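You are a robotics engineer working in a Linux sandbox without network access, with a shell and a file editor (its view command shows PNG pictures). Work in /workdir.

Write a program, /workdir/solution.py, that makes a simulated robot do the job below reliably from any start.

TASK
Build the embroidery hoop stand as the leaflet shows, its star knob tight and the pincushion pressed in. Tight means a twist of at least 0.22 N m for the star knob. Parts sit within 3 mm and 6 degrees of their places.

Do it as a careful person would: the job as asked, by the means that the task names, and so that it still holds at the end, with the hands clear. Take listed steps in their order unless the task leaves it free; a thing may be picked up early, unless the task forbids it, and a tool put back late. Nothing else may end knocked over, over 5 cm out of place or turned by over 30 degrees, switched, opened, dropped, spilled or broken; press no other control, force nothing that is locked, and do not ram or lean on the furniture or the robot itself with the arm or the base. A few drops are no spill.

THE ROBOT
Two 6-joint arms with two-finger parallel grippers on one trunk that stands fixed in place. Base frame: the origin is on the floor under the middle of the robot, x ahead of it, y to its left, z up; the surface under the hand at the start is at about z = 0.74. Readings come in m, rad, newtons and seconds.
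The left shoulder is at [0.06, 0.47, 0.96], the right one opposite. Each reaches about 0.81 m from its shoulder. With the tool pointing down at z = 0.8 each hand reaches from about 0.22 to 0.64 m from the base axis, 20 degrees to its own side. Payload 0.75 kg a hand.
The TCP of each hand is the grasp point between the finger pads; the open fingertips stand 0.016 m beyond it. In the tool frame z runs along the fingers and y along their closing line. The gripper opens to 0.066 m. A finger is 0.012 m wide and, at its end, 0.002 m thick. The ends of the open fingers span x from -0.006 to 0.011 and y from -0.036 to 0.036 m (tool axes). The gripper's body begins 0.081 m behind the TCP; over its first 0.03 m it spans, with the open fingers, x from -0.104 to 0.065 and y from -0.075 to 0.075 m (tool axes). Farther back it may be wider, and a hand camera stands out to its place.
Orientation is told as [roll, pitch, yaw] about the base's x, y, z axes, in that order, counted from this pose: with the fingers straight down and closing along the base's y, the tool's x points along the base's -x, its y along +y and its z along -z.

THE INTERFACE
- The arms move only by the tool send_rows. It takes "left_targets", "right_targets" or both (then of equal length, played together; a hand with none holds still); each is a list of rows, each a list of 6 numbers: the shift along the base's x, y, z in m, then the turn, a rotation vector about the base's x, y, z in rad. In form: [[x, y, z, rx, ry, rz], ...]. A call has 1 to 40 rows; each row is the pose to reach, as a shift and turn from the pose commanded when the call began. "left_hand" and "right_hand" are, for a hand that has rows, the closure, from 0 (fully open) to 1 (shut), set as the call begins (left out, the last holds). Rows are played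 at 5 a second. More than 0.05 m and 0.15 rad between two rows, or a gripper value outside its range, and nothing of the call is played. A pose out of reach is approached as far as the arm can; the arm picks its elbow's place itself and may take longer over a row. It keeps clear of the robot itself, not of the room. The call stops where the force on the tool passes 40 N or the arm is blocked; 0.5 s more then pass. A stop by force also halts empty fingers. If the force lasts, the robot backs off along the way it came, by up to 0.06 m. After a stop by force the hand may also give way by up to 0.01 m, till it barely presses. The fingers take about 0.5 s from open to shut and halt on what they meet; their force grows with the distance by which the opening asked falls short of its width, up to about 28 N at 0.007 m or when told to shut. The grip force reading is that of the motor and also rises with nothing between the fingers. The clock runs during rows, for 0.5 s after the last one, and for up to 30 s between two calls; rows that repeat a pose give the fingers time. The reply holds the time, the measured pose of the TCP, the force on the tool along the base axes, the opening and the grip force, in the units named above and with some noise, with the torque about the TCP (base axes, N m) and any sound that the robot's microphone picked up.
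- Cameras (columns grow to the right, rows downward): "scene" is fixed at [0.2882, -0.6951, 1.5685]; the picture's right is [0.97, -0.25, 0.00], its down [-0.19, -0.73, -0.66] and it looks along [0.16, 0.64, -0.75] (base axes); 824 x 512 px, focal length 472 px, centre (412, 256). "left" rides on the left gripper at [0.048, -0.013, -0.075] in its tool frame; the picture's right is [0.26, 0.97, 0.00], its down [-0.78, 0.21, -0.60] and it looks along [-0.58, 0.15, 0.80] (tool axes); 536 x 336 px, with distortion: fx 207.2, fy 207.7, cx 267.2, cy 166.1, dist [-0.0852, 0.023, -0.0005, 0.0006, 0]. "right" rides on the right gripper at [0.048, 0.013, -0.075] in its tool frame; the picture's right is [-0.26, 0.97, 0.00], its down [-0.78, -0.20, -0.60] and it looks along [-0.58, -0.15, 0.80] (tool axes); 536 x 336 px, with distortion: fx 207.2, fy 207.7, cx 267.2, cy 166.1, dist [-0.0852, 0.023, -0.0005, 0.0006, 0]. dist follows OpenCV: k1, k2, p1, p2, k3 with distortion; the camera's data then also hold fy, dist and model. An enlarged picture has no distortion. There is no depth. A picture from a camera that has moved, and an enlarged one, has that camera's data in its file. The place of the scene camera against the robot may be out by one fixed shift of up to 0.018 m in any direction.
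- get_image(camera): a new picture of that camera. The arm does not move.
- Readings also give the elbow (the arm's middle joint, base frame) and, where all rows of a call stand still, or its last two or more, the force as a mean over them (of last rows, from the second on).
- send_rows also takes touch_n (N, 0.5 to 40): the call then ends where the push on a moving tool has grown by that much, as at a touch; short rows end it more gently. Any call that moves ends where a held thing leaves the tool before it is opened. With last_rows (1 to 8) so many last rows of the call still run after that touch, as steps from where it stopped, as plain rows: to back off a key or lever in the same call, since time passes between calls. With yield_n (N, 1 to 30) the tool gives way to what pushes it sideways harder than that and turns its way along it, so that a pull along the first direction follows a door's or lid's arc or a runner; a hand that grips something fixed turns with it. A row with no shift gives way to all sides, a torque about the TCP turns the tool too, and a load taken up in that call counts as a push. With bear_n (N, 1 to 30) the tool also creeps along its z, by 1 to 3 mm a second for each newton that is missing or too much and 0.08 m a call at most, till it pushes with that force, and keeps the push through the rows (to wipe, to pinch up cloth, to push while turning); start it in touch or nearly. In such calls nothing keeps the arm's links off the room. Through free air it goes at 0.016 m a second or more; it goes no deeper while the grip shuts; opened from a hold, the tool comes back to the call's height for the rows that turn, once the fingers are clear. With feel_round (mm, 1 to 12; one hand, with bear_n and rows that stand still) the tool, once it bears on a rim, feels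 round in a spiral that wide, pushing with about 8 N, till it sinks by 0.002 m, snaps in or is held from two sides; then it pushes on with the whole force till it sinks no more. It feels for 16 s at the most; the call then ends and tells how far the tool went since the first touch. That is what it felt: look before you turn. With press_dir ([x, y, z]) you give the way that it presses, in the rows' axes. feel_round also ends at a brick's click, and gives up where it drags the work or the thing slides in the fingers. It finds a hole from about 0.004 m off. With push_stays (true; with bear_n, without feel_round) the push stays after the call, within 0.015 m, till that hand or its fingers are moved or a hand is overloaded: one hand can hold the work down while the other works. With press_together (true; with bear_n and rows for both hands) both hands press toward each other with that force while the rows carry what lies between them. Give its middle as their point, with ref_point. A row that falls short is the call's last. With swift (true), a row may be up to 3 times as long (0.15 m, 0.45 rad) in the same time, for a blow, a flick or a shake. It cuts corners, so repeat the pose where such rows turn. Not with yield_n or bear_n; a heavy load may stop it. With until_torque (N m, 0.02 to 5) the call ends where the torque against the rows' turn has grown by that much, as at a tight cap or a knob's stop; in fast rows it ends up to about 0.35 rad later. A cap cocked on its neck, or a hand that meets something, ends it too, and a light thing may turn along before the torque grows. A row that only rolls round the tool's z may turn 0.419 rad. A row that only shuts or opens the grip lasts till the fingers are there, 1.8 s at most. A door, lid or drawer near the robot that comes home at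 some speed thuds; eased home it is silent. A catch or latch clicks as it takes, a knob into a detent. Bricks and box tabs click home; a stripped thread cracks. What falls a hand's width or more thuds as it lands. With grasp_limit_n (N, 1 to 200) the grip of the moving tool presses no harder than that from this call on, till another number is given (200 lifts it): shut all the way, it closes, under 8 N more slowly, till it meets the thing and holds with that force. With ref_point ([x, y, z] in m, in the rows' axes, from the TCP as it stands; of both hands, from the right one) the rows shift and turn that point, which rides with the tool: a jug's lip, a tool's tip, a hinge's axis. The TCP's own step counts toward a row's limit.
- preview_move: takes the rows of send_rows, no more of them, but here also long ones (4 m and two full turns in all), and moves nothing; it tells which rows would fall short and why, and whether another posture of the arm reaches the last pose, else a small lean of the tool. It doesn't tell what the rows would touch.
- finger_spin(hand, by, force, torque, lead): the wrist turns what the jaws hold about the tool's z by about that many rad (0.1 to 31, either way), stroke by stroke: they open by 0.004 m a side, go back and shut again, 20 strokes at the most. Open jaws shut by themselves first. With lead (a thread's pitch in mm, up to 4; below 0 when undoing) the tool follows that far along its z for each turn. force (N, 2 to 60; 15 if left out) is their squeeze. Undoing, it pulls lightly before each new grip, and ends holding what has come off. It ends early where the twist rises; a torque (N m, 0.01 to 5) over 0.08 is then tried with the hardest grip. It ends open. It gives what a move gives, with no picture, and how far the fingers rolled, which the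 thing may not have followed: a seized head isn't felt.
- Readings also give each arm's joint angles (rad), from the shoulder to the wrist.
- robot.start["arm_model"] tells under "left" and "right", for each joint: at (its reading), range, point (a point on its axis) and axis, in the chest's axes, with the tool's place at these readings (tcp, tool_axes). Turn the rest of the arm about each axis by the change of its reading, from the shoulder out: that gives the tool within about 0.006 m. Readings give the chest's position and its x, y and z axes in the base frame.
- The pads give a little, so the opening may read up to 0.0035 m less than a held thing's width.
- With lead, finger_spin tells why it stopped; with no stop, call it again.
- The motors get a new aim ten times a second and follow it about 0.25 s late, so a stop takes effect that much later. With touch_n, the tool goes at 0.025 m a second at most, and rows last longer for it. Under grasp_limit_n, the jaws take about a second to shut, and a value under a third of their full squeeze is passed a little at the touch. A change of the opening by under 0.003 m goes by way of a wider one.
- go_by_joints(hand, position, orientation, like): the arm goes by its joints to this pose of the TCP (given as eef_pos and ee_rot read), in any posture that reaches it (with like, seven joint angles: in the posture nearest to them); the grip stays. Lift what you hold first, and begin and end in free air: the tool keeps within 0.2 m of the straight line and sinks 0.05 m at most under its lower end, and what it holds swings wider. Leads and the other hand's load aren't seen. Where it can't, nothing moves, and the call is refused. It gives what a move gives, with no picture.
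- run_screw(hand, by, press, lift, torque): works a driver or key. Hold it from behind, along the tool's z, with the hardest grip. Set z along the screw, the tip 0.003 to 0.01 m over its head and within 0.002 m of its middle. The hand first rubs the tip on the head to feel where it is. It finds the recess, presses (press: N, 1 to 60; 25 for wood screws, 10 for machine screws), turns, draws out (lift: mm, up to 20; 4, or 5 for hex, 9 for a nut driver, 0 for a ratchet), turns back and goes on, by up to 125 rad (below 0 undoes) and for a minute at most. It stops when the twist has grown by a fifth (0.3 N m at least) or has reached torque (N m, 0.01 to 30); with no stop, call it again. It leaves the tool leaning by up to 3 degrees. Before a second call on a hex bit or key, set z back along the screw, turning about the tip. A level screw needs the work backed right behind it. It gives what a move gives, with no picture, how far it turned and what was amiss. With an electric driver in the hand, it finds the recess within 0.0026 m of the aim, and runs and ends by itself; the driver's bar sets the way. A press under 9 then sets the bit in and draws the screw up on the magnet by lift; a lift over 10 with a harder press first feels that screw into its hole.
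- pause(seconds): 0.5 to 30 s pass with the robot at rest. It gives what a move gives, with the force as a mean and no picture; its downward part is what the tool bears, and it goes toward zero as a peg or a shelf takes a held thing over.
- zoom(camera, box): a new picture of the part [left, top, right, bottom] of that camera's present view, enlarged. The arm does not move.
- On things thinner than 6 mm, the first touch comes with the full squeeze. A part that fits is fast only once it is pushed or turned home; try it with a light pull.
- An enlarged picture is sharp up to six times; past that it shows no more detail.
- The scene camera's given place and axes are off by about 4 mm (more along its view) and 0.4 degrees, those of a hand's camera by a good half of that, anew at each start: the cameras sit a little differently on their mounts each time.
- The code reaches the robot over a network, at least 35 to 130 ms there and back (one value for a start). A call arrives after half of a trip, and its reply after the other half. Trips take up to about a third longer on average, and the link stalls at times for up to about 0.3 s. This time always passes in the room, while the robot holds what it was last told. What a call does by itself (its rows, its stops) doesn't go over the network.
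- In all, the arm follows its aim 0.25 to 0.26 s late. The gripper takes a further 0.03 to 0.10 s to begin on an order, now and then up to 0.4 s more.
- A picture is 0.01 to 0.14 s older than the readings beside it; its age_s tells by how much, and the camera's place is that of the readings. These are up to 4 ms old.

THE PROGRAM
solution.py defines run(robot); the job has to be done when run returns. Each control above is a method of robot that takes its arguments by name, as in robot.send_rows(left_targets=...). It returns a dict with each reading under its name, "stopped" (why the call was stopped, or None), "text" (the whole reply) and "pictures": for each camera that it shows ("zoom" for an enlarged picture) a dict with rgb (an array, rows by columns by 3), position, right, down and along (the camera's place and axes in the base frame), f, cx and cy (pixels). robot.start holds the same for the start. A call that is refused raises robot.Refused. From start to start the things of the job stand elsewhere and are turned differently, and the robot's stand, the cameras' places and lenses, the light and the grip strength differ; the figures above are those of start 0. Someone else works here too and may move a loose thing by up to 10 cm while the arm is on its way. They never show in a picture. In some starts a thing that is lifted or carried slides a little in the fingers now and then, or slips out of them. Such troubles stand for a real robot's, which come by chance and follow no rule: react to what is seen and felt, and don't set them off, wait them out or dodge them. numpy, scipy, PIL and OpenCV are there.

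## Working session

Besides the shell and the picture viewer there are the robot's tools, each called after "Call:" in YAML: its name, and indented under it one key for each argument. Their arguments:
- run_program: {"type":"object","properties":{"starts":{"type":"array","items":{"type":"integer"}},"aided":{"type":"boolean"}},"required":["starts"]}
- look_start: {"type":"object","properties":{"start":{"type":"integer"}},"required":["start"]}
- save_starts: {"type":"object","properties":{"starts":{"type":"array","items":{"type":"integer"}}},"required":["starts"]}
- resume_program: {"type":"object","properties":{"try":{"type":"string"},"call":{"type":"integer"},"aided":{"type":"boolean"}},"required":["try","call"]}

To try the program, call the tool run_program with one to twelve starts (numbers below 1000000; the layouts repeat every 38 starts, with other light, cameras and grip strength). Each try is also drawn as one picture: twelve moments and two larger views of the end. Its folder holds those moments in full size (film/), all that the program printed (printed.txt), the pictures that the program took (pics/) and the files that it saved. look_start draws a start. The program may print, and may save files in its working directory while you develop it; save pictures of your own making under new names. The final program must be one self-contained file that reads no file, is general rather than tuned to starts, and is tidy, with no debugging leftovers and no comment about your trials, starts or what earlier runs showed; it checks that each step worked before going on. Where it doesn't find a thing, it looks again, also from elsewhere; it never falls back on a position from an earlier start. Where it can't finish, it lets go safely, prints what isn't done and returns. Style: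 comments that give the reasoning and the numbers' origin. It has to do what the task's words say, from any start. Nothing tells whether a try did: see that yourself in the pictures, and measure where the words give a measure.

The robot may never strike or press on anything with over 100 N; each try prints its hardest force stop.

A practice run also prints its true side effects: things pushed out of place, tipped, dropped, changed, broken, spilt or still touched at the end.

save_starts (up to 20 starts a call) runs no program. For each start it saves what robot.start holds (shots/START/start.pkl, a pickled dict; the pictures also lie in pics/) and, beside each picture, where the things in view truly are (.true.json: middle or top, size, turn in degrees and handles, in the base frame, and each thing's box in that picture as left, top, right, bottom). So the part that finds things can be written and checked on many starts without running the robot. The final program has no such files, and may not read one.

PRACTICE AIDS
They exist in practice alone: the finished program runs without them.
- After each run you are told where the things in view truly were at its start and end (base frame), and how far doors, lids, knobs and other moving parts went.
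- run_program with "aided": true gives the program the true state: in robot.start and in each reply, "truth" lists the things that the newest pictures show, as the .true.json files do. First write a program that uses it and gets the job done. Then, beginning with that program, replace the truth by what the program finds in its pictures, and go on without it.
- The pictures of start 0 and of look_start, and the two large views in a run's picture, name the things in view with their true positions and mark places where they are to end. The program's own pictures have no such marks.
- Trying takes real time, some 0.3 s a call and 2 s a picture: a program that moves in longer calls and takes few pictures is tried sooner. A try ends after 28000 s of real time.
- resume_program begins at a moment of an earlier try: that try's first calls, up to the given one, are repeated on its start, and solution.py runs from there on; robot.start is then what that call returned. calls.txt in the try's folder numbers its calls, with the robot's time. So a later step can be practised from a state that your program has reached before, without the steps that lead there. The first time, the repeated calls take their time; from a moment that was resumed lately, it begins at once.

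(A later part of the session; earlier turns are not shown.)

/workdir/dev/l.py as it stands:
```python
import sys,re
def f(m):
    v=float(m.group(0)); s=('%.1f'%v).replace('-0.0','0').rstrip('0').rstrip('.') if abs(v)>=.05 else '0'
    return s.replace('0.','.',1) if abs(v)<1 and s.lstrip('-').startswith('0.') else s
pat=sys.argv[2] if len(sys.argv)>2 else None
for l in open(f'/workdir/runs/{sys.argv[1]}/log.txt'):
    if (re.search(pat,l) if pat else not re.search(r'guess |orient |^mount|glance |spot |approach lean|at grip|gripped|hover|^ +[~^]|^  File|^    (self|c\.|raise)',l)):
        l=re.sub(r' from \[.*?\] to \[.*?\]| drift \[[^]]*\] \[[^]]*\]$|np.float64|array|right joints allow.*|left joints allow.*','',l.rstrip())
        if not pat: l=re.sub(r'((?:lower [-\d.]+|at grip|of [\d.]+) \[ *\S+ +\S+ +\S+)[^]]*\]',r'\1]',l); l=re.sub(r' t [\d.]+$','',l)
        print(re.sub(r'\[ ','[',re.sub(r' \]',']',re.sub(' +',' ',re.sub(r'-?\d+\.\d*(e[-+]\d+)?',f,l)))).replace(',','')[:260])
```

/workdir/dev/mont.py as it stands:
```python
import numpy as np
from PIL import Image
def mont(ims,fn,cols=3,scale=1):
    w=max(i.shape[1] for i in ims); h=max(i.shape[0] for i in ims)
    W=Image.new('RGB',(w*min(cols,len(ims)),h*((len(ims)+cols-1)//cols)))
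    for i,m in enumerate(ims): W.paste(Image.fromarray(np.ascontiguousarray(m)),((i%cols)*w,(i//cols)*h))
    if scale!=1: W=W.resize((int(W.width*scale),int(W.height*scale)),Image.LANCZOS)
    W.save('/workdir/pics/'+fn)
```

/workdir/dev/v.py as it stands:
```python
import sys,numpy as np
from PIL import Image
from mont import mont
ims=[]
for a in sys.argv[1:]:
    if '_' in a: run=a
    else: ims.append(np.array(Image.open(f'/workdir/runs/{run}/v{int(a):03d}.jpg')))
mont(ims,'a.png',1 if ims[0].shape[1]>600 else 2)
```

```bash
cd /workdir; cat src/h_find.py
```

```text
# ---------------------------------------------------------------- finding things

AREA = grid(np.linspace(0.22, 0.76, 12), np.linspace(-0.6, 0.6, 25), [TABLE_Z + 0.02])  # what the hands can reach
# The kit, the easiest to find first.
KIT = ["board", "board", "base", "outer hoop", "inner hoop", "pincushion", "spool", "dark arm", "knob", "column",
       "leg", "leg", "leg", "leg", "pale arm", "washer"]
# Views of the work area for each hand: x, y towards its own side, bearing towards the
# middle, tilt, distance. They work every joint, so that the arm's errors can be told apart.
SURVEY = [(0.39, 0.27, -25, -30, 0.32), (0.49, 0.06, -85, -15, 0.28), (0.36, 0.12, -15, 15, 0.30),
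          (0.32, 0.17, 10, 10, 0.31), (0.31, 0.21, 45, 15, 0.34), (0.52, 0.04, 40, 20, 0.33),
          (0.45, 0.42, 100, 0, 0.31), (0.48, 0.48, 100, 5, 0.30)]
# A guess's merit: chance agreement stays under the first, a thing in plain view gets over the second.
DOUBTFUL, SURE = 0.42, 0.64


class Finder(Cell):
    """Finds the kit on the table, and finds things again that have moved."""

    def __init__(self, robot):
        super().__init__(robot)
        self.casts, self.brink, self.holes = {}, None, []

    def tiles(self):
        """The work area in enlarged pictures from the fixed camera, at about 1.6 pixels a millimetre."""
        lens = self.robot.start["pictures"]["scene"]
        whole = View(lens, self.scene)
        uv, depth = whole.project(AREA)
        uv = uv[whole.holds(uv)]
        span = whole.size / np.clip(1600 * np.median(depth) / lens["f"], 1, 6)
        low, high = np.maximum(uv.min(0) - 8, 0), np.minimum(uv.max(0) + 8, whole.size) - span
        counts = np.ceil(np.maximum(high - low, 0) / (0.95 * span)).astype(int) + 1
        views = []
        for corner in grid(*map(np.linspace, low, high, counts)).clip(0, whole.size - span):
            if ((uv > corner) & (uv < corner + span)).all(1).any():
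                box = [int(v) for v in (*corner, *(corner + span))]
                views.append(View(self.robot.zoom(camera="scene", box=box)["pictures"]["zoom"], self.scene))
        return views

    def sighting(self, hand, T):
        self.travel(hand, T, **hand.jaws(OPEN))
        return self.snap(hand.camera), hand.q

    def survey(self, hand):
        """Views of the work area by one hand, each with the joints' readings."""
        side = np.sign(hand.shoulder[1])
        tools = [hand.viewing(np.array([x, side * y, TABLE_Z]), -side * bearing * DEG, tilt * DEG, distance)
                 for x, y, bearing, tilt, distance in SURVEY]
        sightings = [self.sighting(hand, tool) for tool in tools]
        self.retire(hand)
        self.seat_camera(hand, [view for view, _ in sightings])
        for view, q in sightings:
            hand.stand_at(q)
            self.keep(view)
        hand.note(hand.reply)
        return sightings

    def seat_camera(self, hand, views):
        """Find how the hand's camera sits on its mount, from the fingertips in its pictures."""
        search(views[:3], hand.tips, hand.camera, spread(2.5, 0.2), hand.pieces, (2, 1, 0.5))
        fit = Fit(views, hand.tips, {hand.camera: spread(2.5, 0.1)}, hand.pieces, (1.5, 0.8, 0.5), {hand.camera: hand.told_mount})
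        #D log('mount', twist_between(hand.told_mount, hand.camera.local) / spread(1, 1), np.array(fit.support(*hand.tips)))

    def orient(self, hand, view, q, least=0.45, surprise=6.0):
        """Find where a kept picture was taken from by the known things in it, and learn the arm's errors from that."""
        marks, stance, doubt = self.standing(), view.camera.parent, hand.uncertainty(q)
        stance.local = expected = hand.truly(q, hand.errors)
        search([view], marks, stance, doubt, marks, (12, 6, 6, 3, 3, 1.5))
        fit = Fit([view], marks, {stance: 3 * doubt}, marks)
        share, visible = fit.support(*marks)
        #D log('   orient', hand.name, '%.2f %d' % (share, visible), twist_between(expected, stance.T) / spread(1, 1), doubt / spread(1, 1))
        good = share > least and visible > 40 and (np.abs(twist_between(expected, stance.T)) < surprise * doubt).all()
        if good:
            hand.learn(q, stance.T, fit.covariance(stance))
        return good

    def calibrate(self, hand, sightings):
        """Learn an arm's errors from its survey. Gives the views that agree on them."""

        def agreeing(first):
            """Clear matches are taken first; what they teach narrows the search in the other pictures."""
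            hand.errors, hand.doubt, views = np.zeros(22), np.eye(22), []
            for least in (0.65, 0.45):
                views += [view for view, q in sightings[first:] + sightings[:first]
                          if view not in views and self.orient(hand, view, q, least, 3.2)]
            return views

        counts = {}
        for first in (0, 3, 6, 1, 4):  # one false match early on misleads the rest: then begin elsewhere
            views = agreeing(first)
            counts[first] = len(views)
            if len(views) >= len(sightings) - 1:
                break
        else:
            views = agreeing(max(counts, key=counts.get))
        #D log('calibrated', hand.name, counts, 'rms', np.sqrt(np.mean([(twist_between(hand.truly(q, hand.errors), v.camera.parent.T) / spread(1, 1)) ** 2 for v, q in sightings if v in views], 0)))
        hand.note(hand.reply)
        return views

    def freedom(self, body, shift=3):
        """The spread of a loose thing's pose: one that lies flat can only slide."""
        yaw = shift * MM / body.shape.radius / DEG
        return lying(shift, yaw) if tilt_of(body.T) < 0.5 * DEG else spread(shift, yaw)

    def settle(self, body):
        """Lay a thing that is within 2.5 mm of lying flat exactly on what is under it, or into its hole."""
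        x, y, z = body.T[:3, 3]
        tenon = TENONS.get(body.name, 0) * MM
        floor = TABLE_Z + max([0] + [SLABS[slab.name] * MM - tenon for slab in self.standing(body)
                                     if slab.name in SLABS and slab.distance([(x, y, TABLE_Z + 8 * MM)])[0] < 0])
        if body.name in SLABS or max(abs(z - floor) - tenon / 4, tilt_of(body.T) * body.shape.radius) < 2.5 * MM:
            body.local = upright((x, y, floor), yaw_of(body.T))

    def examine(self, body, views, evidence, sigma=None):
        """Fit a guess to the eight best views. Gives its merit, from its edges and its paint."""
        worth = [view.holds(view.project(body.points)[0]).mean() * view.f / length(view.eye - body.centre)
                 for view in views]
        views = [views[i] for i in np.argsort(worth)[-8:] if worth[i] > 0]
        doubt = spread(2.5, 2.5 * MM / body.shape.radius / DEG) if sigma is None else sigma
        seen = [body] + [Body(part.name, part.shape, inverse(self.astray[0].T) @ part.T, body) for part in self.astray[1:]]
        blockers = self.things + seen
        search(views, seen, body, self.freedom(body) if sigma is None else sigma, blockers, (4, 2.5, 1.5, 0.8))
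        if body.name in ("inner hoop", "outer hoop", "knob"):
            Fit(views, seen, {body: doubt}, blockers, (2.5, 1.5))
            evidence.spin(body)
        share, visible = Fit(views, seen, {body: doubt}, blockers, (2.5, 1.5, 1, 0.6)).support(*seen)
        paint = evidence.painted(body.shape, body.T[:3, :3], body.T[:3, 3])[0]
        #D log('      guess', body.name, '%.3f %.2f %d paint %.2f' % (getattr(body, 'merit', 0), share, visible, paint), body.centre / MM, 'tilt %.0f' % (tilt_of(body.T) / DEG))
        return share * visible / (visible + 14) * min(paint / 0.2, 1) + 0.2 * paint

    def recognise(self, name, views, evidence, sigma=None):
        """The named thing at the best of the evidence's guesses, if the pictures bear it out."""
        guesses = evidence.guesses(name, 6 if name in (*SLABS, "knob") else 3)
        if name not in SLABS:  # the cells tell a small thing's place better than its lean
            at = guesses[0].centre * [1, 1, 0]
            at[2] = evidence.floor[evidence.index(at) // evidence.size[2]]
            guesses.append(Body(name, SHAPES[name], pose(swing(guesses[0].T[:3, 2], EZ) @ guesses[0].T[:3, :3], at)))
        if STEEPEST.get(name) == 180:  # and which way up it is least of all
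            flip = pose(turn(EX * np.pi), 2 * SHAPES[name].sketch[2][:32].mean(0) * EZ)
            guesses += [Body(name, body.shape, body.T @ flip) for body in guesses[:2]]
        homes = [board.T @ pose(at=np.array([k * x, k * y, SLABS["board"] - TENONS[name]]) * MM)
                 for board in self.all("board") for k in (1, -1) for x, y in HOMES.get(name, ())]
        guesses += [Body(name, SHAPES[name], T) for T in homes
                    if evidence.painted(SHAPES[name], T[:3, :3], T[:3, 3])[0] > 0.15
                    and all(length(T[:3, 3] - body.T[:3, 3]) > 10 * MM for body in self.things)]
        guesses += [Body(name, body.shape, body.T) for body in self.astray[:1]]
        for body in guesses:
            body.merit = self.examine(body, views, evidence, sigma)
        best = max(guesses, key=lambda body: body.merit)
        return best if best.merit > DOUBTFUL else None

    def adjust(self, views, reaches=(2.5, 1.2, 0.6)):
        """Fit all loose things and all cameras to each other."""
        things = self.standing()
        free = {view.camera.parent or view.camera: spread(3, 0.4) for view in views}
        free |= {body: self.freedom(body) for body in things if body.parent is None}
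        return Fit(views, things, free, things, reaches)

    def find_slabs(self, tiles):
        """The boards and the base, whose known sizes also tell the fixed camera's true height."""
        evidence = Evidence(tiles, self.casts, AREA.min(0), AREA.max(0), cell=5 * MM)
        for name in KIT[:3]:
            body = self.recognise(name, tiles, evidence, spread(10, 0.5, 2))
            if body:
                self.things.append(body)
                sight = body.centre - self.scene.T[:3, 3]
                evidence.explain(Body(name, body.shape, shifted(body.T, sight * (TABLE_Z - body.T[2, 3]) / sight[2])))
        if not self.things:
            raise Lost("the kit is not in the fixed camera's view")
        self.scene.local = shifted(self.scene.T, EZ * np.median([TABLE_Z - body.T[2, 3] for body in self.things]))
        for body in self.things:
            self.settle(body)
        self.adjust(tiles, (6, 3, 1.5, 0.8))

    def gather(self, views, low, high, cell=3 * MM):
        """The evidence of the views for anything that is not yet known."""
        evidence = Evidence(views, self.casts, low, high, cell)
        for body in self.standing():
            evidence.explain(body)
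        return evidence

    def find_parts(self, views):
        evidence = self.gather(views, AREA.min(0), AREA.max(0))
        self.brink = evidence.brink()
        for name in self.missing():
            body = self.recognise(name, views, evidence)
            if body:
                self.settle(body)
                self.things.append(body)
                evidence.explain(body)

    def missing(self):
        return [name for i, name in enumerate(KIT) if KIT[:i].count(name) >= len(self.all(name))]

    def fence(self):
        """Keep the hands off the leaflet's easel, which leans back by 36 degrees just beyond the boards."""
        foot = max(body.points[:, 0].max() for body in self.things if body.name in SLABS) / MM + 25
        corners = [(foot + x, y, z) for x, z in ((0, 0), (195, 270), (400, 0)) for y in (-600, 600)]
        self.no_go = [Body("easel", Shape(50).hull(corners, "black").done(), pose(at=TABLE_Z * EZ))]

    def mark_leg_board(self):
        """The board in which the legs stand also has two pegs, on the same side."""
        feet = np.array([leg.T[:3, 3] for leg in self.all("leg")])
        homes = np.c_[HOMES["leg"], [SLABS["board"] - TENONS["leg"]] * 4] * MM

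        def misfit(board, yaw):
            return np.median(length(carry(board.T @ upright(0, yaw), homes)[:, None] - feet).min(1))

        board, yaw = min(itertools.product(self.all("board"), (0, np.pi)), key=lambda guess: misfit(*guess))
        board.local = board.T @ upright(0, yaw)
        self.things += [Body("peg", SHAPES["peg"], pose(at=np.r_[at, 0] * MM), board) for at in PEGS]
        self.holes = [(board, home / MM) for home in homes]

    def take_stock(self):
        for hand in self.hands:
            self.unblock_scene(hand, AREA)
        tiles = [self.keep(view) for view in self.tiles()]
        self.find_slabs(tiles)
        self.fence()
        surveys = {hand: self.survey(hand) for hand in self.hands}

        def aligned():
            return tiles + [view for hand in self.hands for view in self.calibrate(hand, surveys[hand])]

        # The things tell where the cameras were, and the cameras where the things are: go to and fro.
        views = aligned()
        self.adjust(views)
        self.find_parts(views)
        for _ in range(2):
            self.adjust(views)
            views = aligned()
        #D report(self, views)
        for body in list(self.things):
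            self.settle(body)
            if body.merit < SURE or tilt_of(body.T) > 15 * DEG:
                self.things.remove(body)
                self.things.append(self.locate(body.name, body.centre))
        for name in self.missing():
            self.things.append(self.locate(name))
        self.fence()
        self.mark_leg_board()

    def look_round(self, centre, radius):
        """Views of a part of the table from several sides, by the empty hands and the fixed camera."""
        points = centre + grid([-radius, 0, radius], [-radius, 0, radius], [0])
        views, ways = [], [unit(self.scene.T[:3, 3] - centre)]
        for hand in sorted(self.hands, key=lambda hand: -length(hand.shoulder - centre)):
            tools = np.array([hand.viewing(centre, bearing * DEG, tilt * DEG, np.clip(2 * radius, 0.25, 0.33))
                              for bearing in range(0, 360, 20) for tilt in (-20, 0, 15, 30)])
            cost = hand.strain(tools) + np.where(self.clearance(tools, gripper_skin(66), self.standing()) > 15 * MM, 0, np.inf)
            sides = unit((tools @ hand.camera.local)[:, :3, 3] - centre)
            nearer = length(hand.shoulder - centre) <= length(self.other(hand).shoulder - centre)
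            for _ in range(5 - len(ways) if nearer or self.other(hand).held else 1):
                if hand.held is None and cost.min() < np.inf:
                    best = np.argmin(0.1 * cost + (sides @ np.array(ways).T).max(1))
                    ways.append(sides[best])
                    cost[sides @ sides[best] > 0.98] = np.inf
                    wide, q = self.sighting(hand, tools[best])
                    if self.orient(hand, self.keep(wide), q):
                        views.append(self.keep(self.snap(hand.camera, points)))
                        views[-1].camera = wide.camera
            self.unblock_scene(hand, points)
        return views + [self.keep(self.snap(self.scene, points))]

    def look_for(self, name, place, radius):
        centre = np.maximum(place, [-1, -1, TABLE_Z + 0.02])
        views, half = self.look_round(centre, radius), np.array([radius, radius, 0.04])
        body = self.recognise(name, views, self.gather(views, centre - half, centre + half, min(radius / 25, 3 * MM)))
        #D log('  look_for', name, centre, radius, len(views), body and (body.centre / MM, body.merit, tilt_of(body.T) / DEG)); show(Fit(views, [body] * bool(body), {}, self.things, (0.6,)), views, '')
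        return body

    def locate(self, name, near=None):
        """Look for a thing where it was, then round about (it may be moved by 0.1 m), then all over the table."""
        close, finds = SHAPES[name].radius + 30 * MM, []
        looks = [(place, 0.2) for place in grid([0.36, 0.6], [-0.13, -0.42, 0.15, 0.42], [TABLE_Z])]
        if near is not None:
            looks.sort(key=lambda look: length(look[0] - near))
            looks = [(near, close), (near * [1, 1, 0], close + 0.12)] + looks
        for place, radius in looks:
            body = self.look_for(name, place, radius)
            if body and (radius > close or length(body.centre - place) > 25 * MM):
                body = self.look_for(name, body.centre, close)
            if body is None:
                continue
            # A thing that shows poorly is taken once a wider look has turned up nothing better.
            if body.merit > (DOUBTFUL + SURE) / 2 or any(length(body.centre - find) < 4 * MM for find in finds):
                self.settle(body)
                return body
            finds.append(body.centre)
        raise Lost(f"the {name} is nowhere to be seen")

    def find_again(self, body):
        self.astray, before = self.family(body), body.centre
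        self.things = [other for other in self.things if other not in self.astray]
        try:
            found = self.locate(body.name, before)
        finally:
            self.things, self.astray = self.things + self.astray, []
        carrier, body.parent, body.local = body.parent, None, found.T
        if length(body.centre - before) < 4 * MM:  # it was there all along, and only shows poorly
            body.plain *= 0.85
            body.attach(carrier)
```

```bash
cd /workdir; python dev/l.py 021_start1 . | cut -c1-230 | sed -n '/STOCK/,$p' | grep -v 'guess\|orient' | head -70
```

```text
STOCK pale arm .8 [0 0 0] tilt 8/0
slide [-.1 0 0 0 0 .5] cost 5.5 reach [.6 .6] []
== drag .6 right tilt 20 call 47 t 71.8
v1 glance base [81.4 173.8 81.4 173.8] drift [.2 .1 -.2 0 0 0] moved [-.5 -.2 0 0 0 .1]
 approach lean .3 after 0
 at grip [.4 -.3 4.2 -.2 -.6 .3] open 34
 gripped 11.5 of 12 [.5 .2 4.4 0 -.6 .2] t 115.1
 dragged [.2 -3.5 0 0 0 0] [-11.7 -10.3 -.3]
v2 glance base [78.5 126.4 78.5 126.4] drift [.1 -.2 -.3 .1 .2 0] moved [.2 .9 0 -.1 -.1 0]
== carry spool cost .2 right tilt 10 gates call 57 t 123.1
v3 glance spool [70.3 128.3 70.3 128.3] drift [-.8 .3 -2.3 -.2 -1.4 0] moved [1.2 -.3 .1 .1 .3 .6]
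 approach lean .1 after 0
 at grip [.7 .9 1.1 .2 -.1 .3] open 48
 gripped 24.4 of 25.5 [1 .3 1.3 0 -.2 .3] t 140.3
 spot 1.6 [-.2 .1 .1]
v4 watch WIDE off [.7 -.8 76.8 .8 -.2 0] sup [.6 .7 .7 .8] slid .5
 hover [.5 -.3 36.3] F [-1.6 -1.7 .2] w 24.4 t 163
v5 watch off [.3 -.2 36 .4 -.4 0] sup [.7 .7 .6 .8] slid .1
 approach lean .4 after 0
 peck 30 [-.8 -.4 26] F [-1.1 -1.8 -2] w 24.4 t 165.9
v6 watch off [-.7 -.5 25.9 .5 -.1 0] sup [.7 .6 .6 .8] slid .2
 sink 0 [-.8 -.6 18.5] F [-4.7 -2.8 -.5] w 24.4 t 168.2
 sink 0 [-.9 -.8 11] F [-3.4 -1.9 -1] w 24.4 t 170
 sink 0 [-.7 -.7 7.6] F [-5.7 -3 -.3] w 24.4 t 171.7
 sink 0 [-.7 -.1 2.5] F [-9.9 -7.1 .3] w 24.4 t 173.5
 sink wriggle [-.6 -1.6 .8] F [-.3 -1.1 -.7] w 24.4 t 177.9
v7 watch WIDE off [.1 -.8 .4 -1 .9 0] sup [.6 .7 .7 .8] slid 1.1
== carry pincushion cost .1 right tilt 0 gates call 85 t 181.1
v8 glance pincushion [.7 86.3 .7 86.3] drift [-.1 .1 -.1 0 0 0] moved [.1 -.1 0 0 0 0]
TROUBLE the pincushion is not where it was t 187.3
 look_for pincushion [.4 -.5 .8] .1 5 None
 look_for pincushion [.4 -.5 .8] .2 5 None
 look_for pincushion [.4 -.4 .8] .2 5 None
 look_for pincushion [.6 -.4 .8] .2 5 None
 look_for pincushion [.4 -.1 .8] .2 5 None
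 look_for pincushion [.6 -.1 .8] .2 5 None
 look_for pincushion [.4 .1 .8] .2 5 None
 look_for pincushion [.6 .1 .8] .2 5 None
 look_for pincushion [.4 .4 .8] .2 5 None
 look_for pincushion [.6 .4 .8] .2 5 None
v18GAVE UP Lost('the pincushion is nowhere to be seen') ['pincushion']
END 536.2 calls 255 pics 127 cpu 77 22:30:20
```

View /workdir/runs/021_start1/film.png

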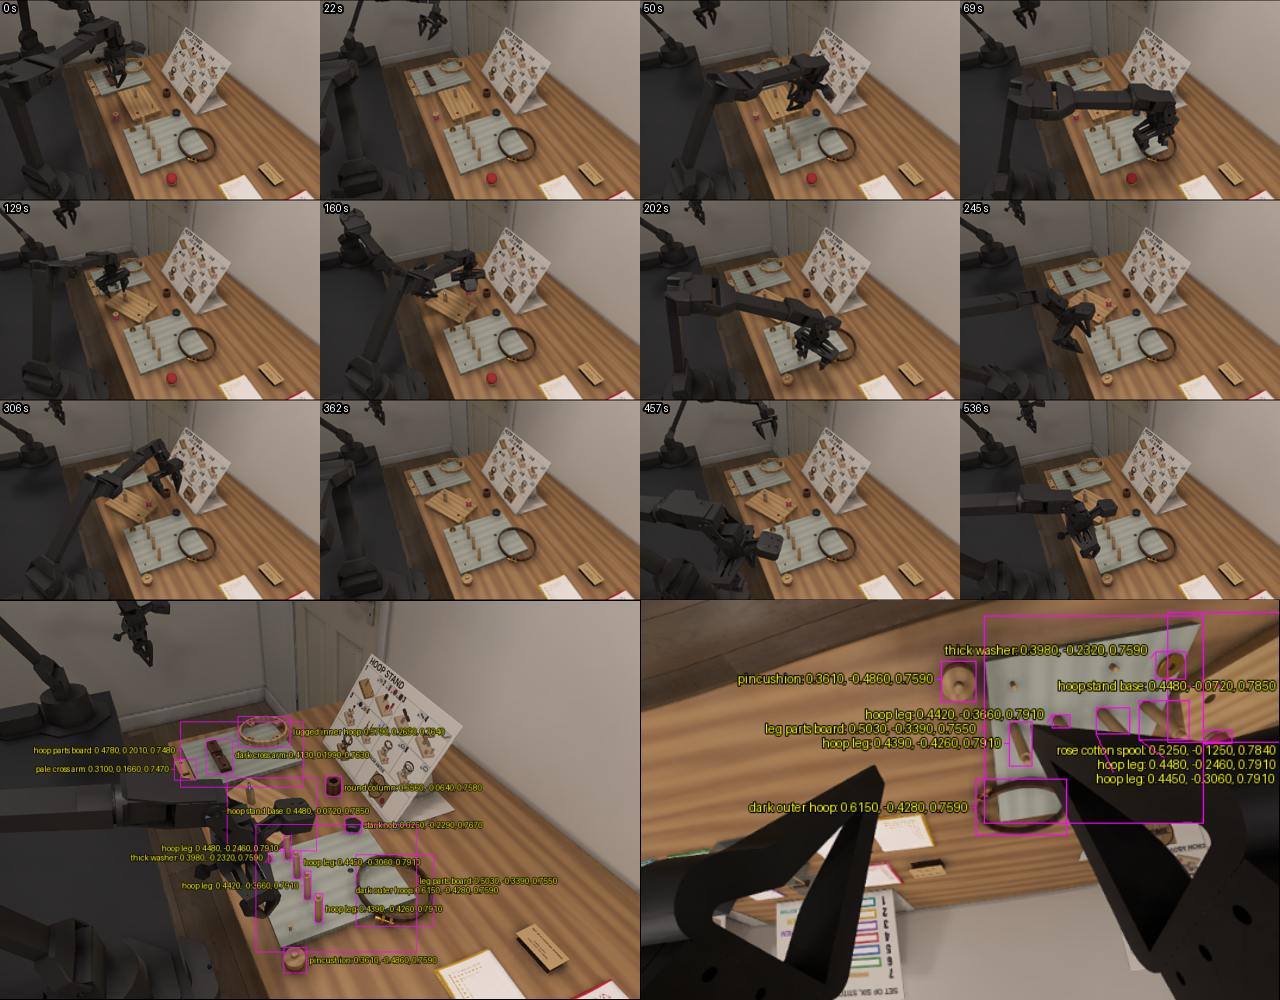

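```bash
cd /workdir; python dev/l.py 021_start3 . | cut -c1-230 | sed -n '/carry column/,$p' | grep -v 'guess\|orient' | head -28; python dev/l.py 021_start3 'STOCK' | cut -c1-200;  python dev/v.py 021_start3 16 17
```

```text
== carry column cost .4 right tilt 10 gates call 143 t 281.3
v16 glance column [71.7 128 71.7 128] drift [-.3 -.5 -.2 -.1 0 0] moved [.4 .5 .2 .6 .8 .3]
 TOLD right hand out of reach approached as far as the arm can: row 2 (row 2: the arm would meet the robot's body; short by 0 m and 0 rad) | 
 TOLD right hand out of reach approached as far as the arm can: row 1 (row 1: the arm would meet the robot's body; short by 0 m and 0 rad) | 
 approach lean 1 after 2
 at grip [-2.2 .1 48.4 1.9 -.8 -.3] open 66
 approach lean .8 after 2
 at grip [-.4 4.7 50.1 2.2 -1.2 -.1] open 66
 approach lean .7 after 2
 at grip [-1.7 .9 47.8 1.9 -.5 -.5] open 66
TROUBLE the fingers do not get round the column t 319.3
 look_for column [.3 -.2 .8] .1 5 (([315.5 -240.5 765.8]) (.7) (28.4))
v17== carry column cost .3 right tilt 10 gates call 179 t 362.4
v18 glance column [73.6 128.2 73.6 128.2] drift [-.2 -.3 0 0 0 0] moved [.4 .3 0 .7 .7 .1]
 approach lean .8 after 2
 at grip [1.2 .2 46.4 1.3 .4 -1] open 66
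 approach lean .3 after 1
 at grip [1.5 .9 47.7 1.2 0 -.9] open 66
 approach lean .8 after 0
 at grip [.4 -1.1 45.5 1 .7 -1.1] open 66
TROUBLE the fingers do not get round the column t 397.3
 look_for column [.3 -.2 .8] .1 5 (([315.4 -240.5 765.6]) (.8) (28.6))
v19== carry column cost .3 right tilt 10 gates call 213 t 442.8
v20 glance column [72.7 128.2 72.7 128.2] drift [-.1 -.3 -.1 0 0 0] moved [.1 .4 .2 .5 .9 .1]
 approach lean .1 after 2
 at grip [4.6 .4 47.9 .7 -.4 -1.9] open 66
 approach lean 1.2 after 2
 at grip [2 -.5 45 -.7 1.1 -1.6] open 66
STOCK
```

View /workdir/pics/a.png

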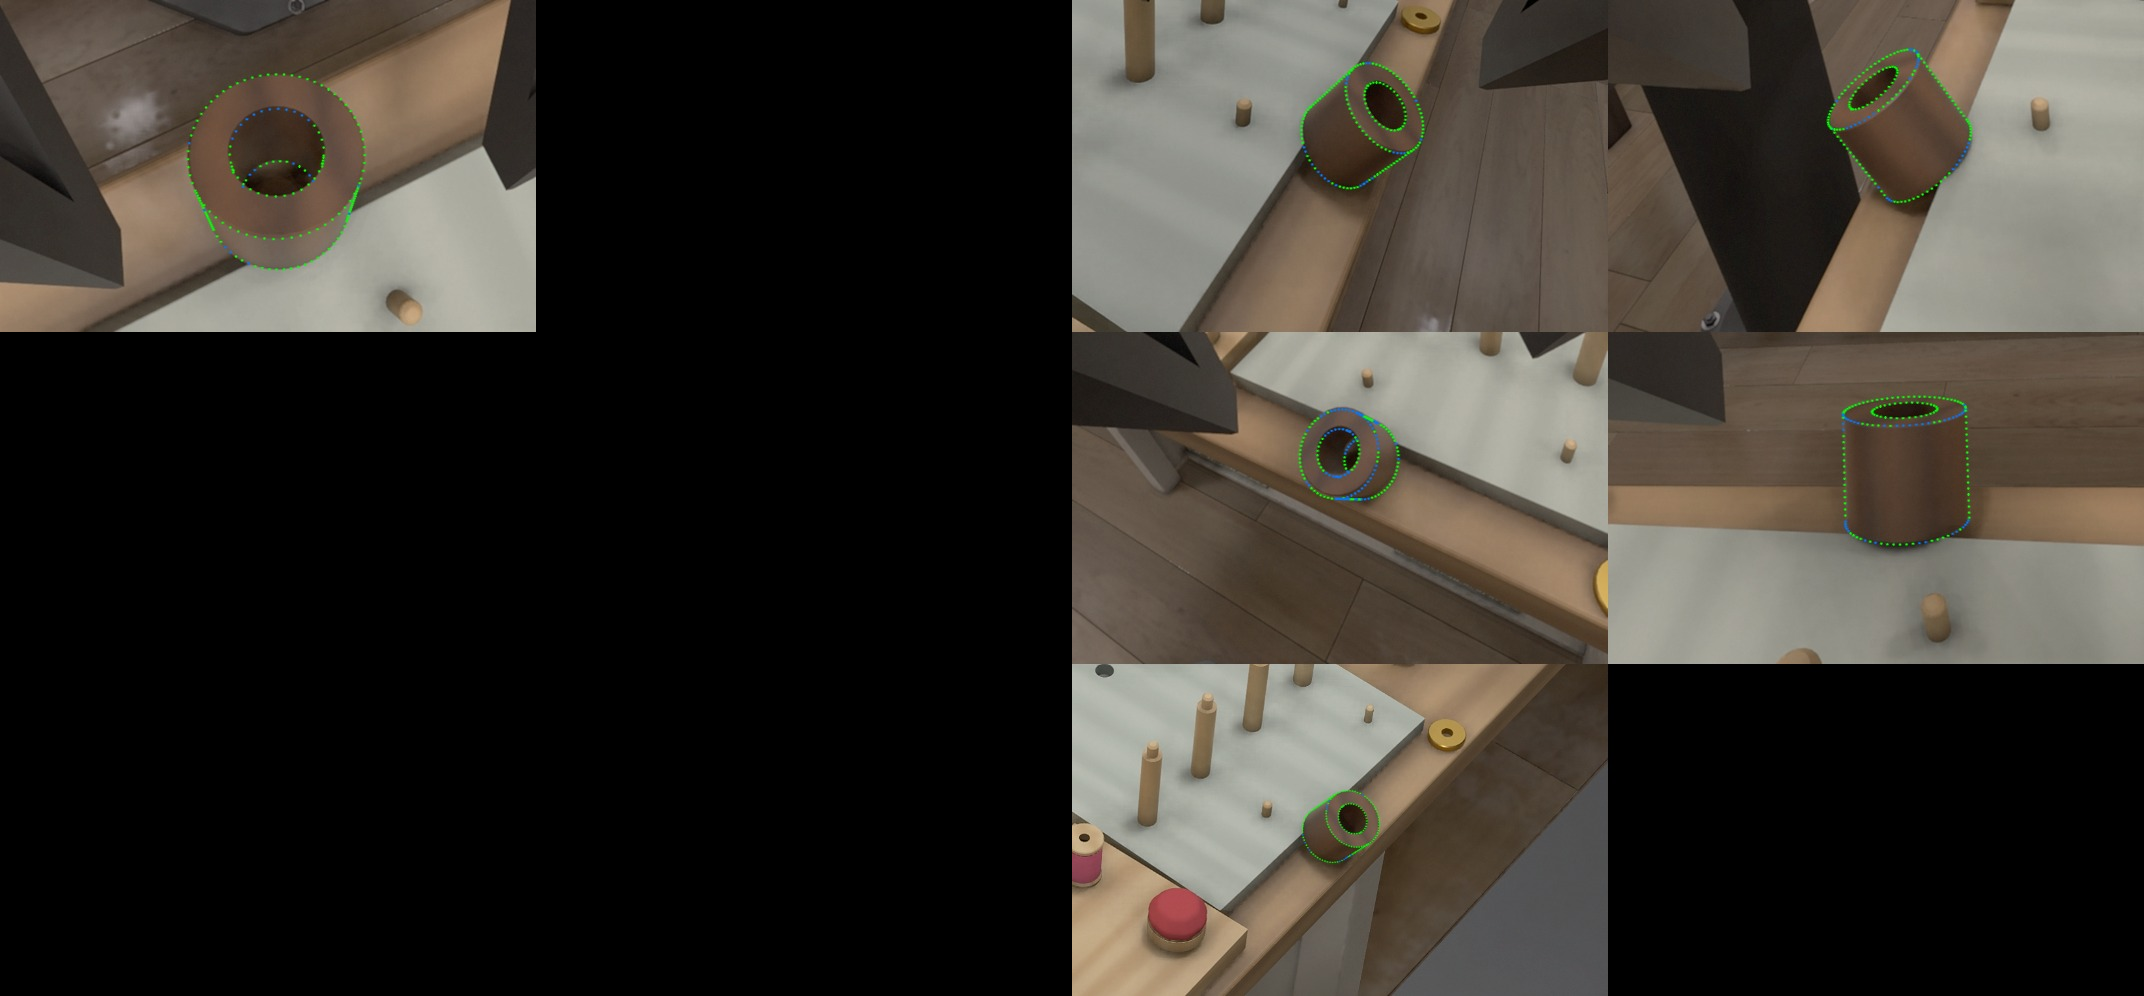

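```bash
cd /workdir; for s in 11 12 14 7; do echo "##### $s"; python dev/l.py 021_start$s '==|TROUBLE|FAILED|GAVE|BUILT|END|TOLD' | cut -c1-200 | awk '{k=$0; gsub(/[0-9.]+/,"",k); c[k]++; if (c[k]<=4) print}'; done
```

```text
##### 11
 TOLD 
 TOLD 
== drag .5 left tilt 20 call 44 t 71.5
== carry spool cost 1.2 left tilt 30 gates call 56 t 127.1
== carry pincushion cost .2 left tilt 10 gates call 81 t 167.6
== press 1 .2 left tilt 10 call 104 t 206.4
 TOLD 
== carry column cost 4.3 right tilt 10 call 118 t 229.4
== carry column cost .1 left tilt 0 gates call 130 t 259.4
== carry dark arm cost .4 left tilt 0 gates call 163 t 314.2
== carry pale arm cost .7 left tilt 10 gates call 189 t 352.9
== carry washer cost 1.4 left tilt 20 gates call 223 t 408.8
== carry knob cost 4.5 right tilt 10 call 252 t 467.2
== carry knob cost .2 left tilt 10 gates call 264 t 498.1
== tighten 1 .1 left call 288 t 543.8
 TOLD 
TROUBLE the knob is gone from between the fingers t 760.9
v57GAVE UP Lost('the knob is nowhere to be seen') ['knob tight']
END 1098.2 calls 509 pics 180 cpu 101 22:42:51
##### 12
 TOLD 
 TOLD 
== drag .1 left tilt 10 call 97 t 189.6
== carry spool cost 1.6 right tilt 30 gates call 108 t 217.3
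== carry pincushion cost .7 right tilt 20 gates call 138 t 271.7
TROUBLE the pincushion is not where it was t 283.6
v12== carry pincushion cost .7 right tilt 20 gates call 163 t 322.5
TROUBLE the pincushion is not where it was t 329.2
v14== carry pincushion cost .7 right tilt 20 gates call 187 t 365.1
TROUBLE the pincushion is not where it was t 371.6
v16== carry pincushion cost .7 right tilt 20 gates call 211 t 407.4
== press 1 .6 right tilt 20 call 234 t 445.7
 TOLD 
== carry column cost .2 right tilt 10 gates call 248 t 467.7
== carry dark arm cost .4 left tilt 0 gates call 281 t 523.1
== carry pale arm cost .7 left tilt 10 gates call 308 t 565.9
== carry washer cost 1.1 right tilt 10 gates call 338 t 608.9
== carry knob cost 4 right tilt 40 gates call 364 t 652.8
 TOLD right hand out of reach approached as far as the arm can: row 19 (row 19: the arm would meet the robot's body; short by 0 m and 0 rad) | 
 TOLD right hand out of reach approached as far as the arm can: row 5 (row 5: the arm would meet the robot's body; short by 0 m and 0 rad) | 
TROUBLE the fingers do not get round the knob t 696.8
v49== carry knob cost 4.5 right tilt 45 gates call 399 t 742.1
TROUBLE the fingers do not get round the knob t 792.1
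v51== carry knob cost 4.4 right tilt 45 gates call 433 t 827.2
TROUBLE the fingers do not get round the knob t 865.7
v53== carry knob cost 4.4 right tilt 30 gates call 467 t 902.9
 TOLD right hand out of reach approached as far as the arm can: row 19 (row 19: joint 6 at its end (1 is at the shoulder); short by 0 m and 0 rad) | 
 TOLD right hand out of reach approached as far as the arm can: row 5 (row 5: joint 6 at its end (1 is at the shoulder); short by 0 m and 0 rad) | 
TROUBLE the fingers do not get round the knob t 976
 TOLD right hand out of reach approached as far as the arm can: row 6 (row 6: the arm is stretched; short by 0 m and .1 rad) | 
TROUBLE the right arm does not reach there t 982.3
 TOLD right hand out of reach approached as far as the arm can: row 1 (row 1: the arm is stretched; short by 0 m and .1 rad) | 
TROUBLE the right arm does not reach there t 987.4
TROUBLE the right arm does not reach there t 992.6
TROUBLE the right arm does not reach there t 997.8
GAVE UP Lost("the step 'knob' keeps failing") ['knob']
END 1054.4 calls 557 pics 182 cpu 91 22:38:30
##### 14
 TOLD 
 TOLD 
== carry washer cost 1.1 right tilt 0 call 144 t 308.7
== carry dark arm cost 3.4 left tilt 0 call 157 t 342.6
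== carry dark arm cost 2.9 left tilt 0 call 169 t 372.7
== carry dark arm cost 2.9 left tilt 0 call 182 t 406.4
== carry dark arm cost 2.9 left tilt 0 call 193 t 430.2
== carry knob cost .7 right tilt 0 call 260 t 572.1
== carry knob cost .7 right tilt 0 call 271 t 597.7
== carry column cost 1.9 right tilt 20 call 282 t 621.5
== drag 4 left tilt 50 call 294 t 654.7
== carry spool cost .2 right tilt 10 gates call 307 t 685.3
== carry pincushion cost 1.1 right tilt 30 gates call 336 t 738.7
== press 1 .1 left tilt 0 call 361 t 785.8
 TOLD 
== carry column cost 1 right tilt 30 gates call 377 t 818.5
== carry dark arm cost .4 left tilt 0 gates call 412 t 880.2
== carry pale arm cost inf left tilt 80 gates call 440 t 929
== shove pale arm left [9.4 -19.3 -7.6] call 440 t 929
v47== carry pale arm cost 2 left tilt 20 gates call 463 t 978.4
== carry washer cost 1 left tilt 10 gates call 494 t 1036.8
== carry knob cost .6 left tilt 20 gates call 520 t 1082.4
== tighten 1 .1 left call 543 t 1120.1
== carry leg cost 2.4 right tilt 45 gates call 587 t 1247.6
== carry leg cost 1.4 right tilt 30 gates call 611 t 1291.8
== carry leg cost 1 right tilt 30 gates call 633 t 1328.8
== carry leg cost .4 right tilt 10 gates call 655 t 1364
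== carry inner hoop cost .1 left tilt 0 gates call 678 t 1410.2
== carry outer hoop cost 1.1 right tilt 20 gates call 701 t 1451.3
BUILT
END 1503.9 calls 728 pics 235 cpu 153 22:50:18
##### 7
 TOLD 
 TOLD 
== carry dark arm cost 4.5 left tilt 0 call 63 t 136.8
== drag .5 left tilt 20 call 74 t 166.3
== carry spool cost .2 right tilt 10 gates call 86 t 194.4
== carry pincushion cost 6.6 left tilt 50 gates call 113 t 246.2
== press 1 .1 right tilt 0 call 137 t 286.7
 TOLD 
== carry column cost .2 left tilt 10 gates call 153 t 323.4
== carry dark arm cost .5 left tilt 0 gates call 186 t 385.1
== carry pale arm cost .7 left tilt 10 gates call 216 t 435.9
== carry washer cost 1.3 left tilt 20 gates call 246 t 488.3
== carry knob cost 1.2 right tilt 30 gates call 274 t 535.7
== tighten 1 .2 left call 298 t 578.2
 TOLD 
== drag .3 left tilt 10 call 375 t 797.9
== carry leg cost 1.3 right tilt 30 gates call 388 t 827.2
== carry leg cost 1 right tilt 30 gates call 413 t 876.7
== carry leg cost .2 right tilt 10 gates call 435 t 917.5
== carry leg cost .1 right tilt 10 gates call 458 t 957.2
== carry inner hoop cost .2 left tilt 0 gates call 482 t 1004.6
== carry outer hoop cost 4.5 right tilt 10 gates call 506 t 1049.3
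BUILT
END 1101.3 calls 532 pics 170 cpu 104 22:45:02
```

```bash
cd /workdir; for s in 11 14 7; do echo "##### $s"; python dev/l.py 021_start$s . | sed -n '/== tighten/,/== carry leg\|look_for/p' | grep -v 'guess\|orient\|approach' | cut -c1-170 | awk 'NR<7 || NR>0' | head -48; done
```

```text
##### 11
== tighten 1 .1 left call 288 t 543.8
v47 glance knob [69.6 421.7 60.7 69.8] drift [-.1 .1 .1 -.2 0 0] moved [.2 -.1 0 .1 0 0]
 at grip [-.9 .4 .9 0 .1 .2] open 59
 gripped 36.9 of 37 [-.6 .9 1.4 .1 .1 .1] t 566.1
 twist False q6 179 tq 18 F [11.9 -7.1 9.5] [-.1 -.9 24.2] w 36.9 t 572
 twist False q6 2739 tq 16 F [-11 7.1 8.5] [-1.7 .7 23.4] w 36.4 t 576.6
 twist False q6 92 tq 17 F [2.1 -2.6 9.3] [-2 -.1 24.1] w 36.3 t 595.7
 twist False q6 2744 tq 11 F [8.7 -6.1 10.2] [-.7 .3 23.7] w 36.3 t 600.4
 twist False q6 94 tq 18 F [1.5 -.8 6] [-1.2 -.6 22.2] w 36.4 t 619.5
 twist False q6 2737 tq 16 F [-7.5 5.5 8.7] [-2.4 .6 21.3] w 36.6 t 624.1
 twist False q6 97 tq 16 F [7.6 -5.3 9.2] [-2.7 -.2 18.8] w 36.5 t 643.2
 twist False q6 2745 tq 14 F [-10.7 6 8] [-4.6 1.2 18] w 36.7 t 648
 twist False q6 91 tq 12 F [-4.2 2.5 5.6] [-4.4 .1 17.9] w 36.5 t 666.5
 twist False q6 2743 tq 12 F [5.3 -3.1 12.3] [-5.7 1.2 16.7] w 36.4 t 671.1
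 twist False q6 93 tq 13 F [-5.8 5.1 9.4] [-6.6 1.5 16.3] w 36.6 t 691
 twist False q6 2743 tq 16 F [6.1 -3.5 8.1] [-3.4 1.5 15.3] w 36.6 t 695.6
 twist False q6 96 tq 17 F [-6.5 4.4 11.1] [-5.8 2.7 13.9] w 36 t 715.8
 twist False q6 2736 tq 21 F [11.2 -7.5 9.5] [-3.3 2.4 12.9] w 35.5 t 720.4
 TOLD 
 twist True q6 -86 tq -11 F [-4.6 3 -.3] [-9.2 6.9 6.6] w 0 t 739
 nip q6 -63 tq 13 None
 nip q6 -28 tq 12 None
 nip q6 14 tq 14 None
 twist False q6 2734 tq 28 F [.3 5.6 4.9] [-2.2 29.2 -4.1] w 0 t 747.8
TROUBLE the knob is gone from between the fingers t 760.9
 look_for knob [.5 .2 .8] .1 2 None
##### 14
== tighten 1 .1 left call 543 t 1120.1
v65 glance knob [73.8 446.9 62.4 64] drift [.1 0 -.2 -.2 -.1 0] moved [-.1 -.1 0 .1 0 -.2]
 at grip [.5 -1.1 2.5 -.8 -.2 .1] open 59
 at grip [-.9 1.2 1.3 -.2 .2 -.4] open 59
 gripped 36.3 of 37 [-.5 1.2 1.3 -.3 .1 -.3] t 1139.3
 twist False q6 214 tq 9 F [5.1 -5.3 8.6] [0 -1 24.5] w 36.3 t 1144.3
 twist False q6 2745 tq 13 F [-5.8 4.6 9.6] [-1.7 .8 23.8] w 36.3 t 1148.9
 twist False q6 97 tq 11 F [9.6 -10.4 11.1] [-.7 -.1 21.2] w 35.9 t 1167.7
 twist False q6 2740 tq 15 F [3.8 -3.6 8.7] [-.9 .6 19.9] w 35.9 t 1172.3
 twist False q6 98 tq 10 F [3.5 -3.3 7.4] [-1.2 1.2 14.3] w 36.6 t 1191.7
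 twist False q6 2747 tq 10 F [-1 0 10] [-2.9 2.9 12.8] w 36.5 t 1196.3
 twist False q6 89 tq 18 F [3.6 -4 6.4] [-2.4 3 8.7] w 34.4 t 1215.2
 twist False q6 2746 tq 9 F [-2 1.4 9.3] [-4.3 4.6 7] w 34.2 t 1220.1
 twist False q6 86 tq 58 F [3.4 -5.4 8.6] [-4.1 5 3.9] w 34.4 t 1238.5
 nip q6 93 tq 54 None
 spot 2.6 [0 -.2 .1]
v66 watch WIDE off [-.5 .8 1.7 1 .7 0] sup [.4 .6 .7 .8] slid .5
== carry leg cost 2.4 right tilt 45 gates call 587 t 1247.6
##### 7
== tighten 1 .2 left call 298 t 578.2
v46 glance knob [72.7 372.1 70.6 60.4] drift [0 -.4 -.8 0 -.4 0] moved [0 .9 0 0 .1 0]
 at grip [-1 0 .4 .3 .5 -.3] open 59
 gripped 36.5 of 37 [-.5 .3 .5 .3 .5 -.2] t 598.9
 twist False q6 141 tq 13 F [8.7 -9.7 11.5] [-.2 2.4 23.3] w 36.2 t 604
 twist False q6 2740 tq 20 F [4.2 -6.8 10.3] [1.1 .6 22.4] w 35.8 t 608.6
 twist False q6 88 tq 16 F [-2.2 1.8 13.6] [-1.9 4.3 22] w 36.3 t 627.5
 twist False q6 2747 tq 18 F [-1.2 2.2 4.3] [1.5 1.1 21.1] w 36.3 t 632.9
 twist False q6 99 tq 15 F [0 .7 13.5] [-2 7 20.8] w 35.9 t 652.7
 twist False q6 2738 tq 15 F [10 -13.6 9.5] [.8 3.3 19.6] w 35.8 t 657.3
 TOLD 
 twist True q6 -2208 tq -12 F [7.5 -7.2 2.4] [-3.3 .6 18.6] w 35.6 t 672.4
 nip q6 -2186 tq 14 None
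 nip q6 -2152 tq 16 None
 nip q6 -2109 tq 13 None
 twist False q6 732 tq 10 F [3.5 -.6 14.3] [-.9 11.8 17] w 35.8 t 681.3
 twist False q6 2738 tq 21 F [10.2 -13.6 9.2] [-.4 7 16.2] w 35.1 t 685.1
 twist False q6 93 tq 16 F [-3.2 5 14.2] [-5.1 14.2 14.7] w 35.8 t 705.2
 twist False q6 2742 tq 16 F [-3.8 4.8 5.3] [-1.9 11.1 13.7] w 35.8 t 710.2
 twist False q6 87 tq 17 F [-15 17.8 12.9] [-6.6 17.8 12] w 35.5 t 730
 twist False q6 2738 tq 20 F [-3.3 4.9 6.3] [-3.8 13.9 10.9] w 35.5 t 735.3
 twist False q6 96 tq 16 F [-9.1 11.7 12.2] [-7.7 20.7 10.2] w 35.3 t 756.1
 TOLD 
 twist True q6 1560 tq -8 F [-5.3 6.1 -.8] [.3 20.5 9.9] w 34.9 t 760.4
 nip q6 1578 tq 19 None
 nip q6 1606 tq 14 None
 nip q6 1642 tq 17 None
 twist False q6 2738 tq 21 F [2.1 -4.8 6.9] [-1.6 14.2 8.7] w 34.8 t 766.7
 twist False q6 76 tq 55 F [-.5 -.6 12.6] [-6.2 20 8.6] w 35.9 t 786.4
 nip q6 88 tq 40 None
 nip q6 106 tq 56 None
 spot 2.6 [-.1 -.2 .1]
v47 watch WIDE off [.2 -.2 -2.1 -2.4 -1.1 0] sup [.3 .5 .7 .7] slid 3.6
slide [0 0 0 0 0 0] cost 2.6 reach [.5 .6] []
== drag .3 left tilt 10 call 375 t 797.9
v48 glance pale arm [63.9 461.1 54.9 75] drift [-.1 .1 -.8 .1 -.3 0] moved [.2 -.2 0 0 .1 .1]
 at grip [.7 -1.1 .6 -.3 -.1 0] open 54
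 gripped 30.7 of 32 [1.1 -.4 .5 -.2 -.2 .1] t 816
 dragged [9.8 8.6 0 0 -.1 1.4] [.3 4.6 -.2]
 dragged [8.6 6.8 0 0 -.1 2.1] [.6 6.4 .7]
 dragged [1.7 -1 0 0 -.1 2] [6.6 -3.9 .5]
v49 glance pale arm [64.3 465.8 69.6 78] drift [-.3 .2 -1.2 .1 -.6 -.1] moved [.3 -.1 0 0 .1 .4]
== carry leg cost 1.3 right tilt 30 gates call 388 t 827.2
```

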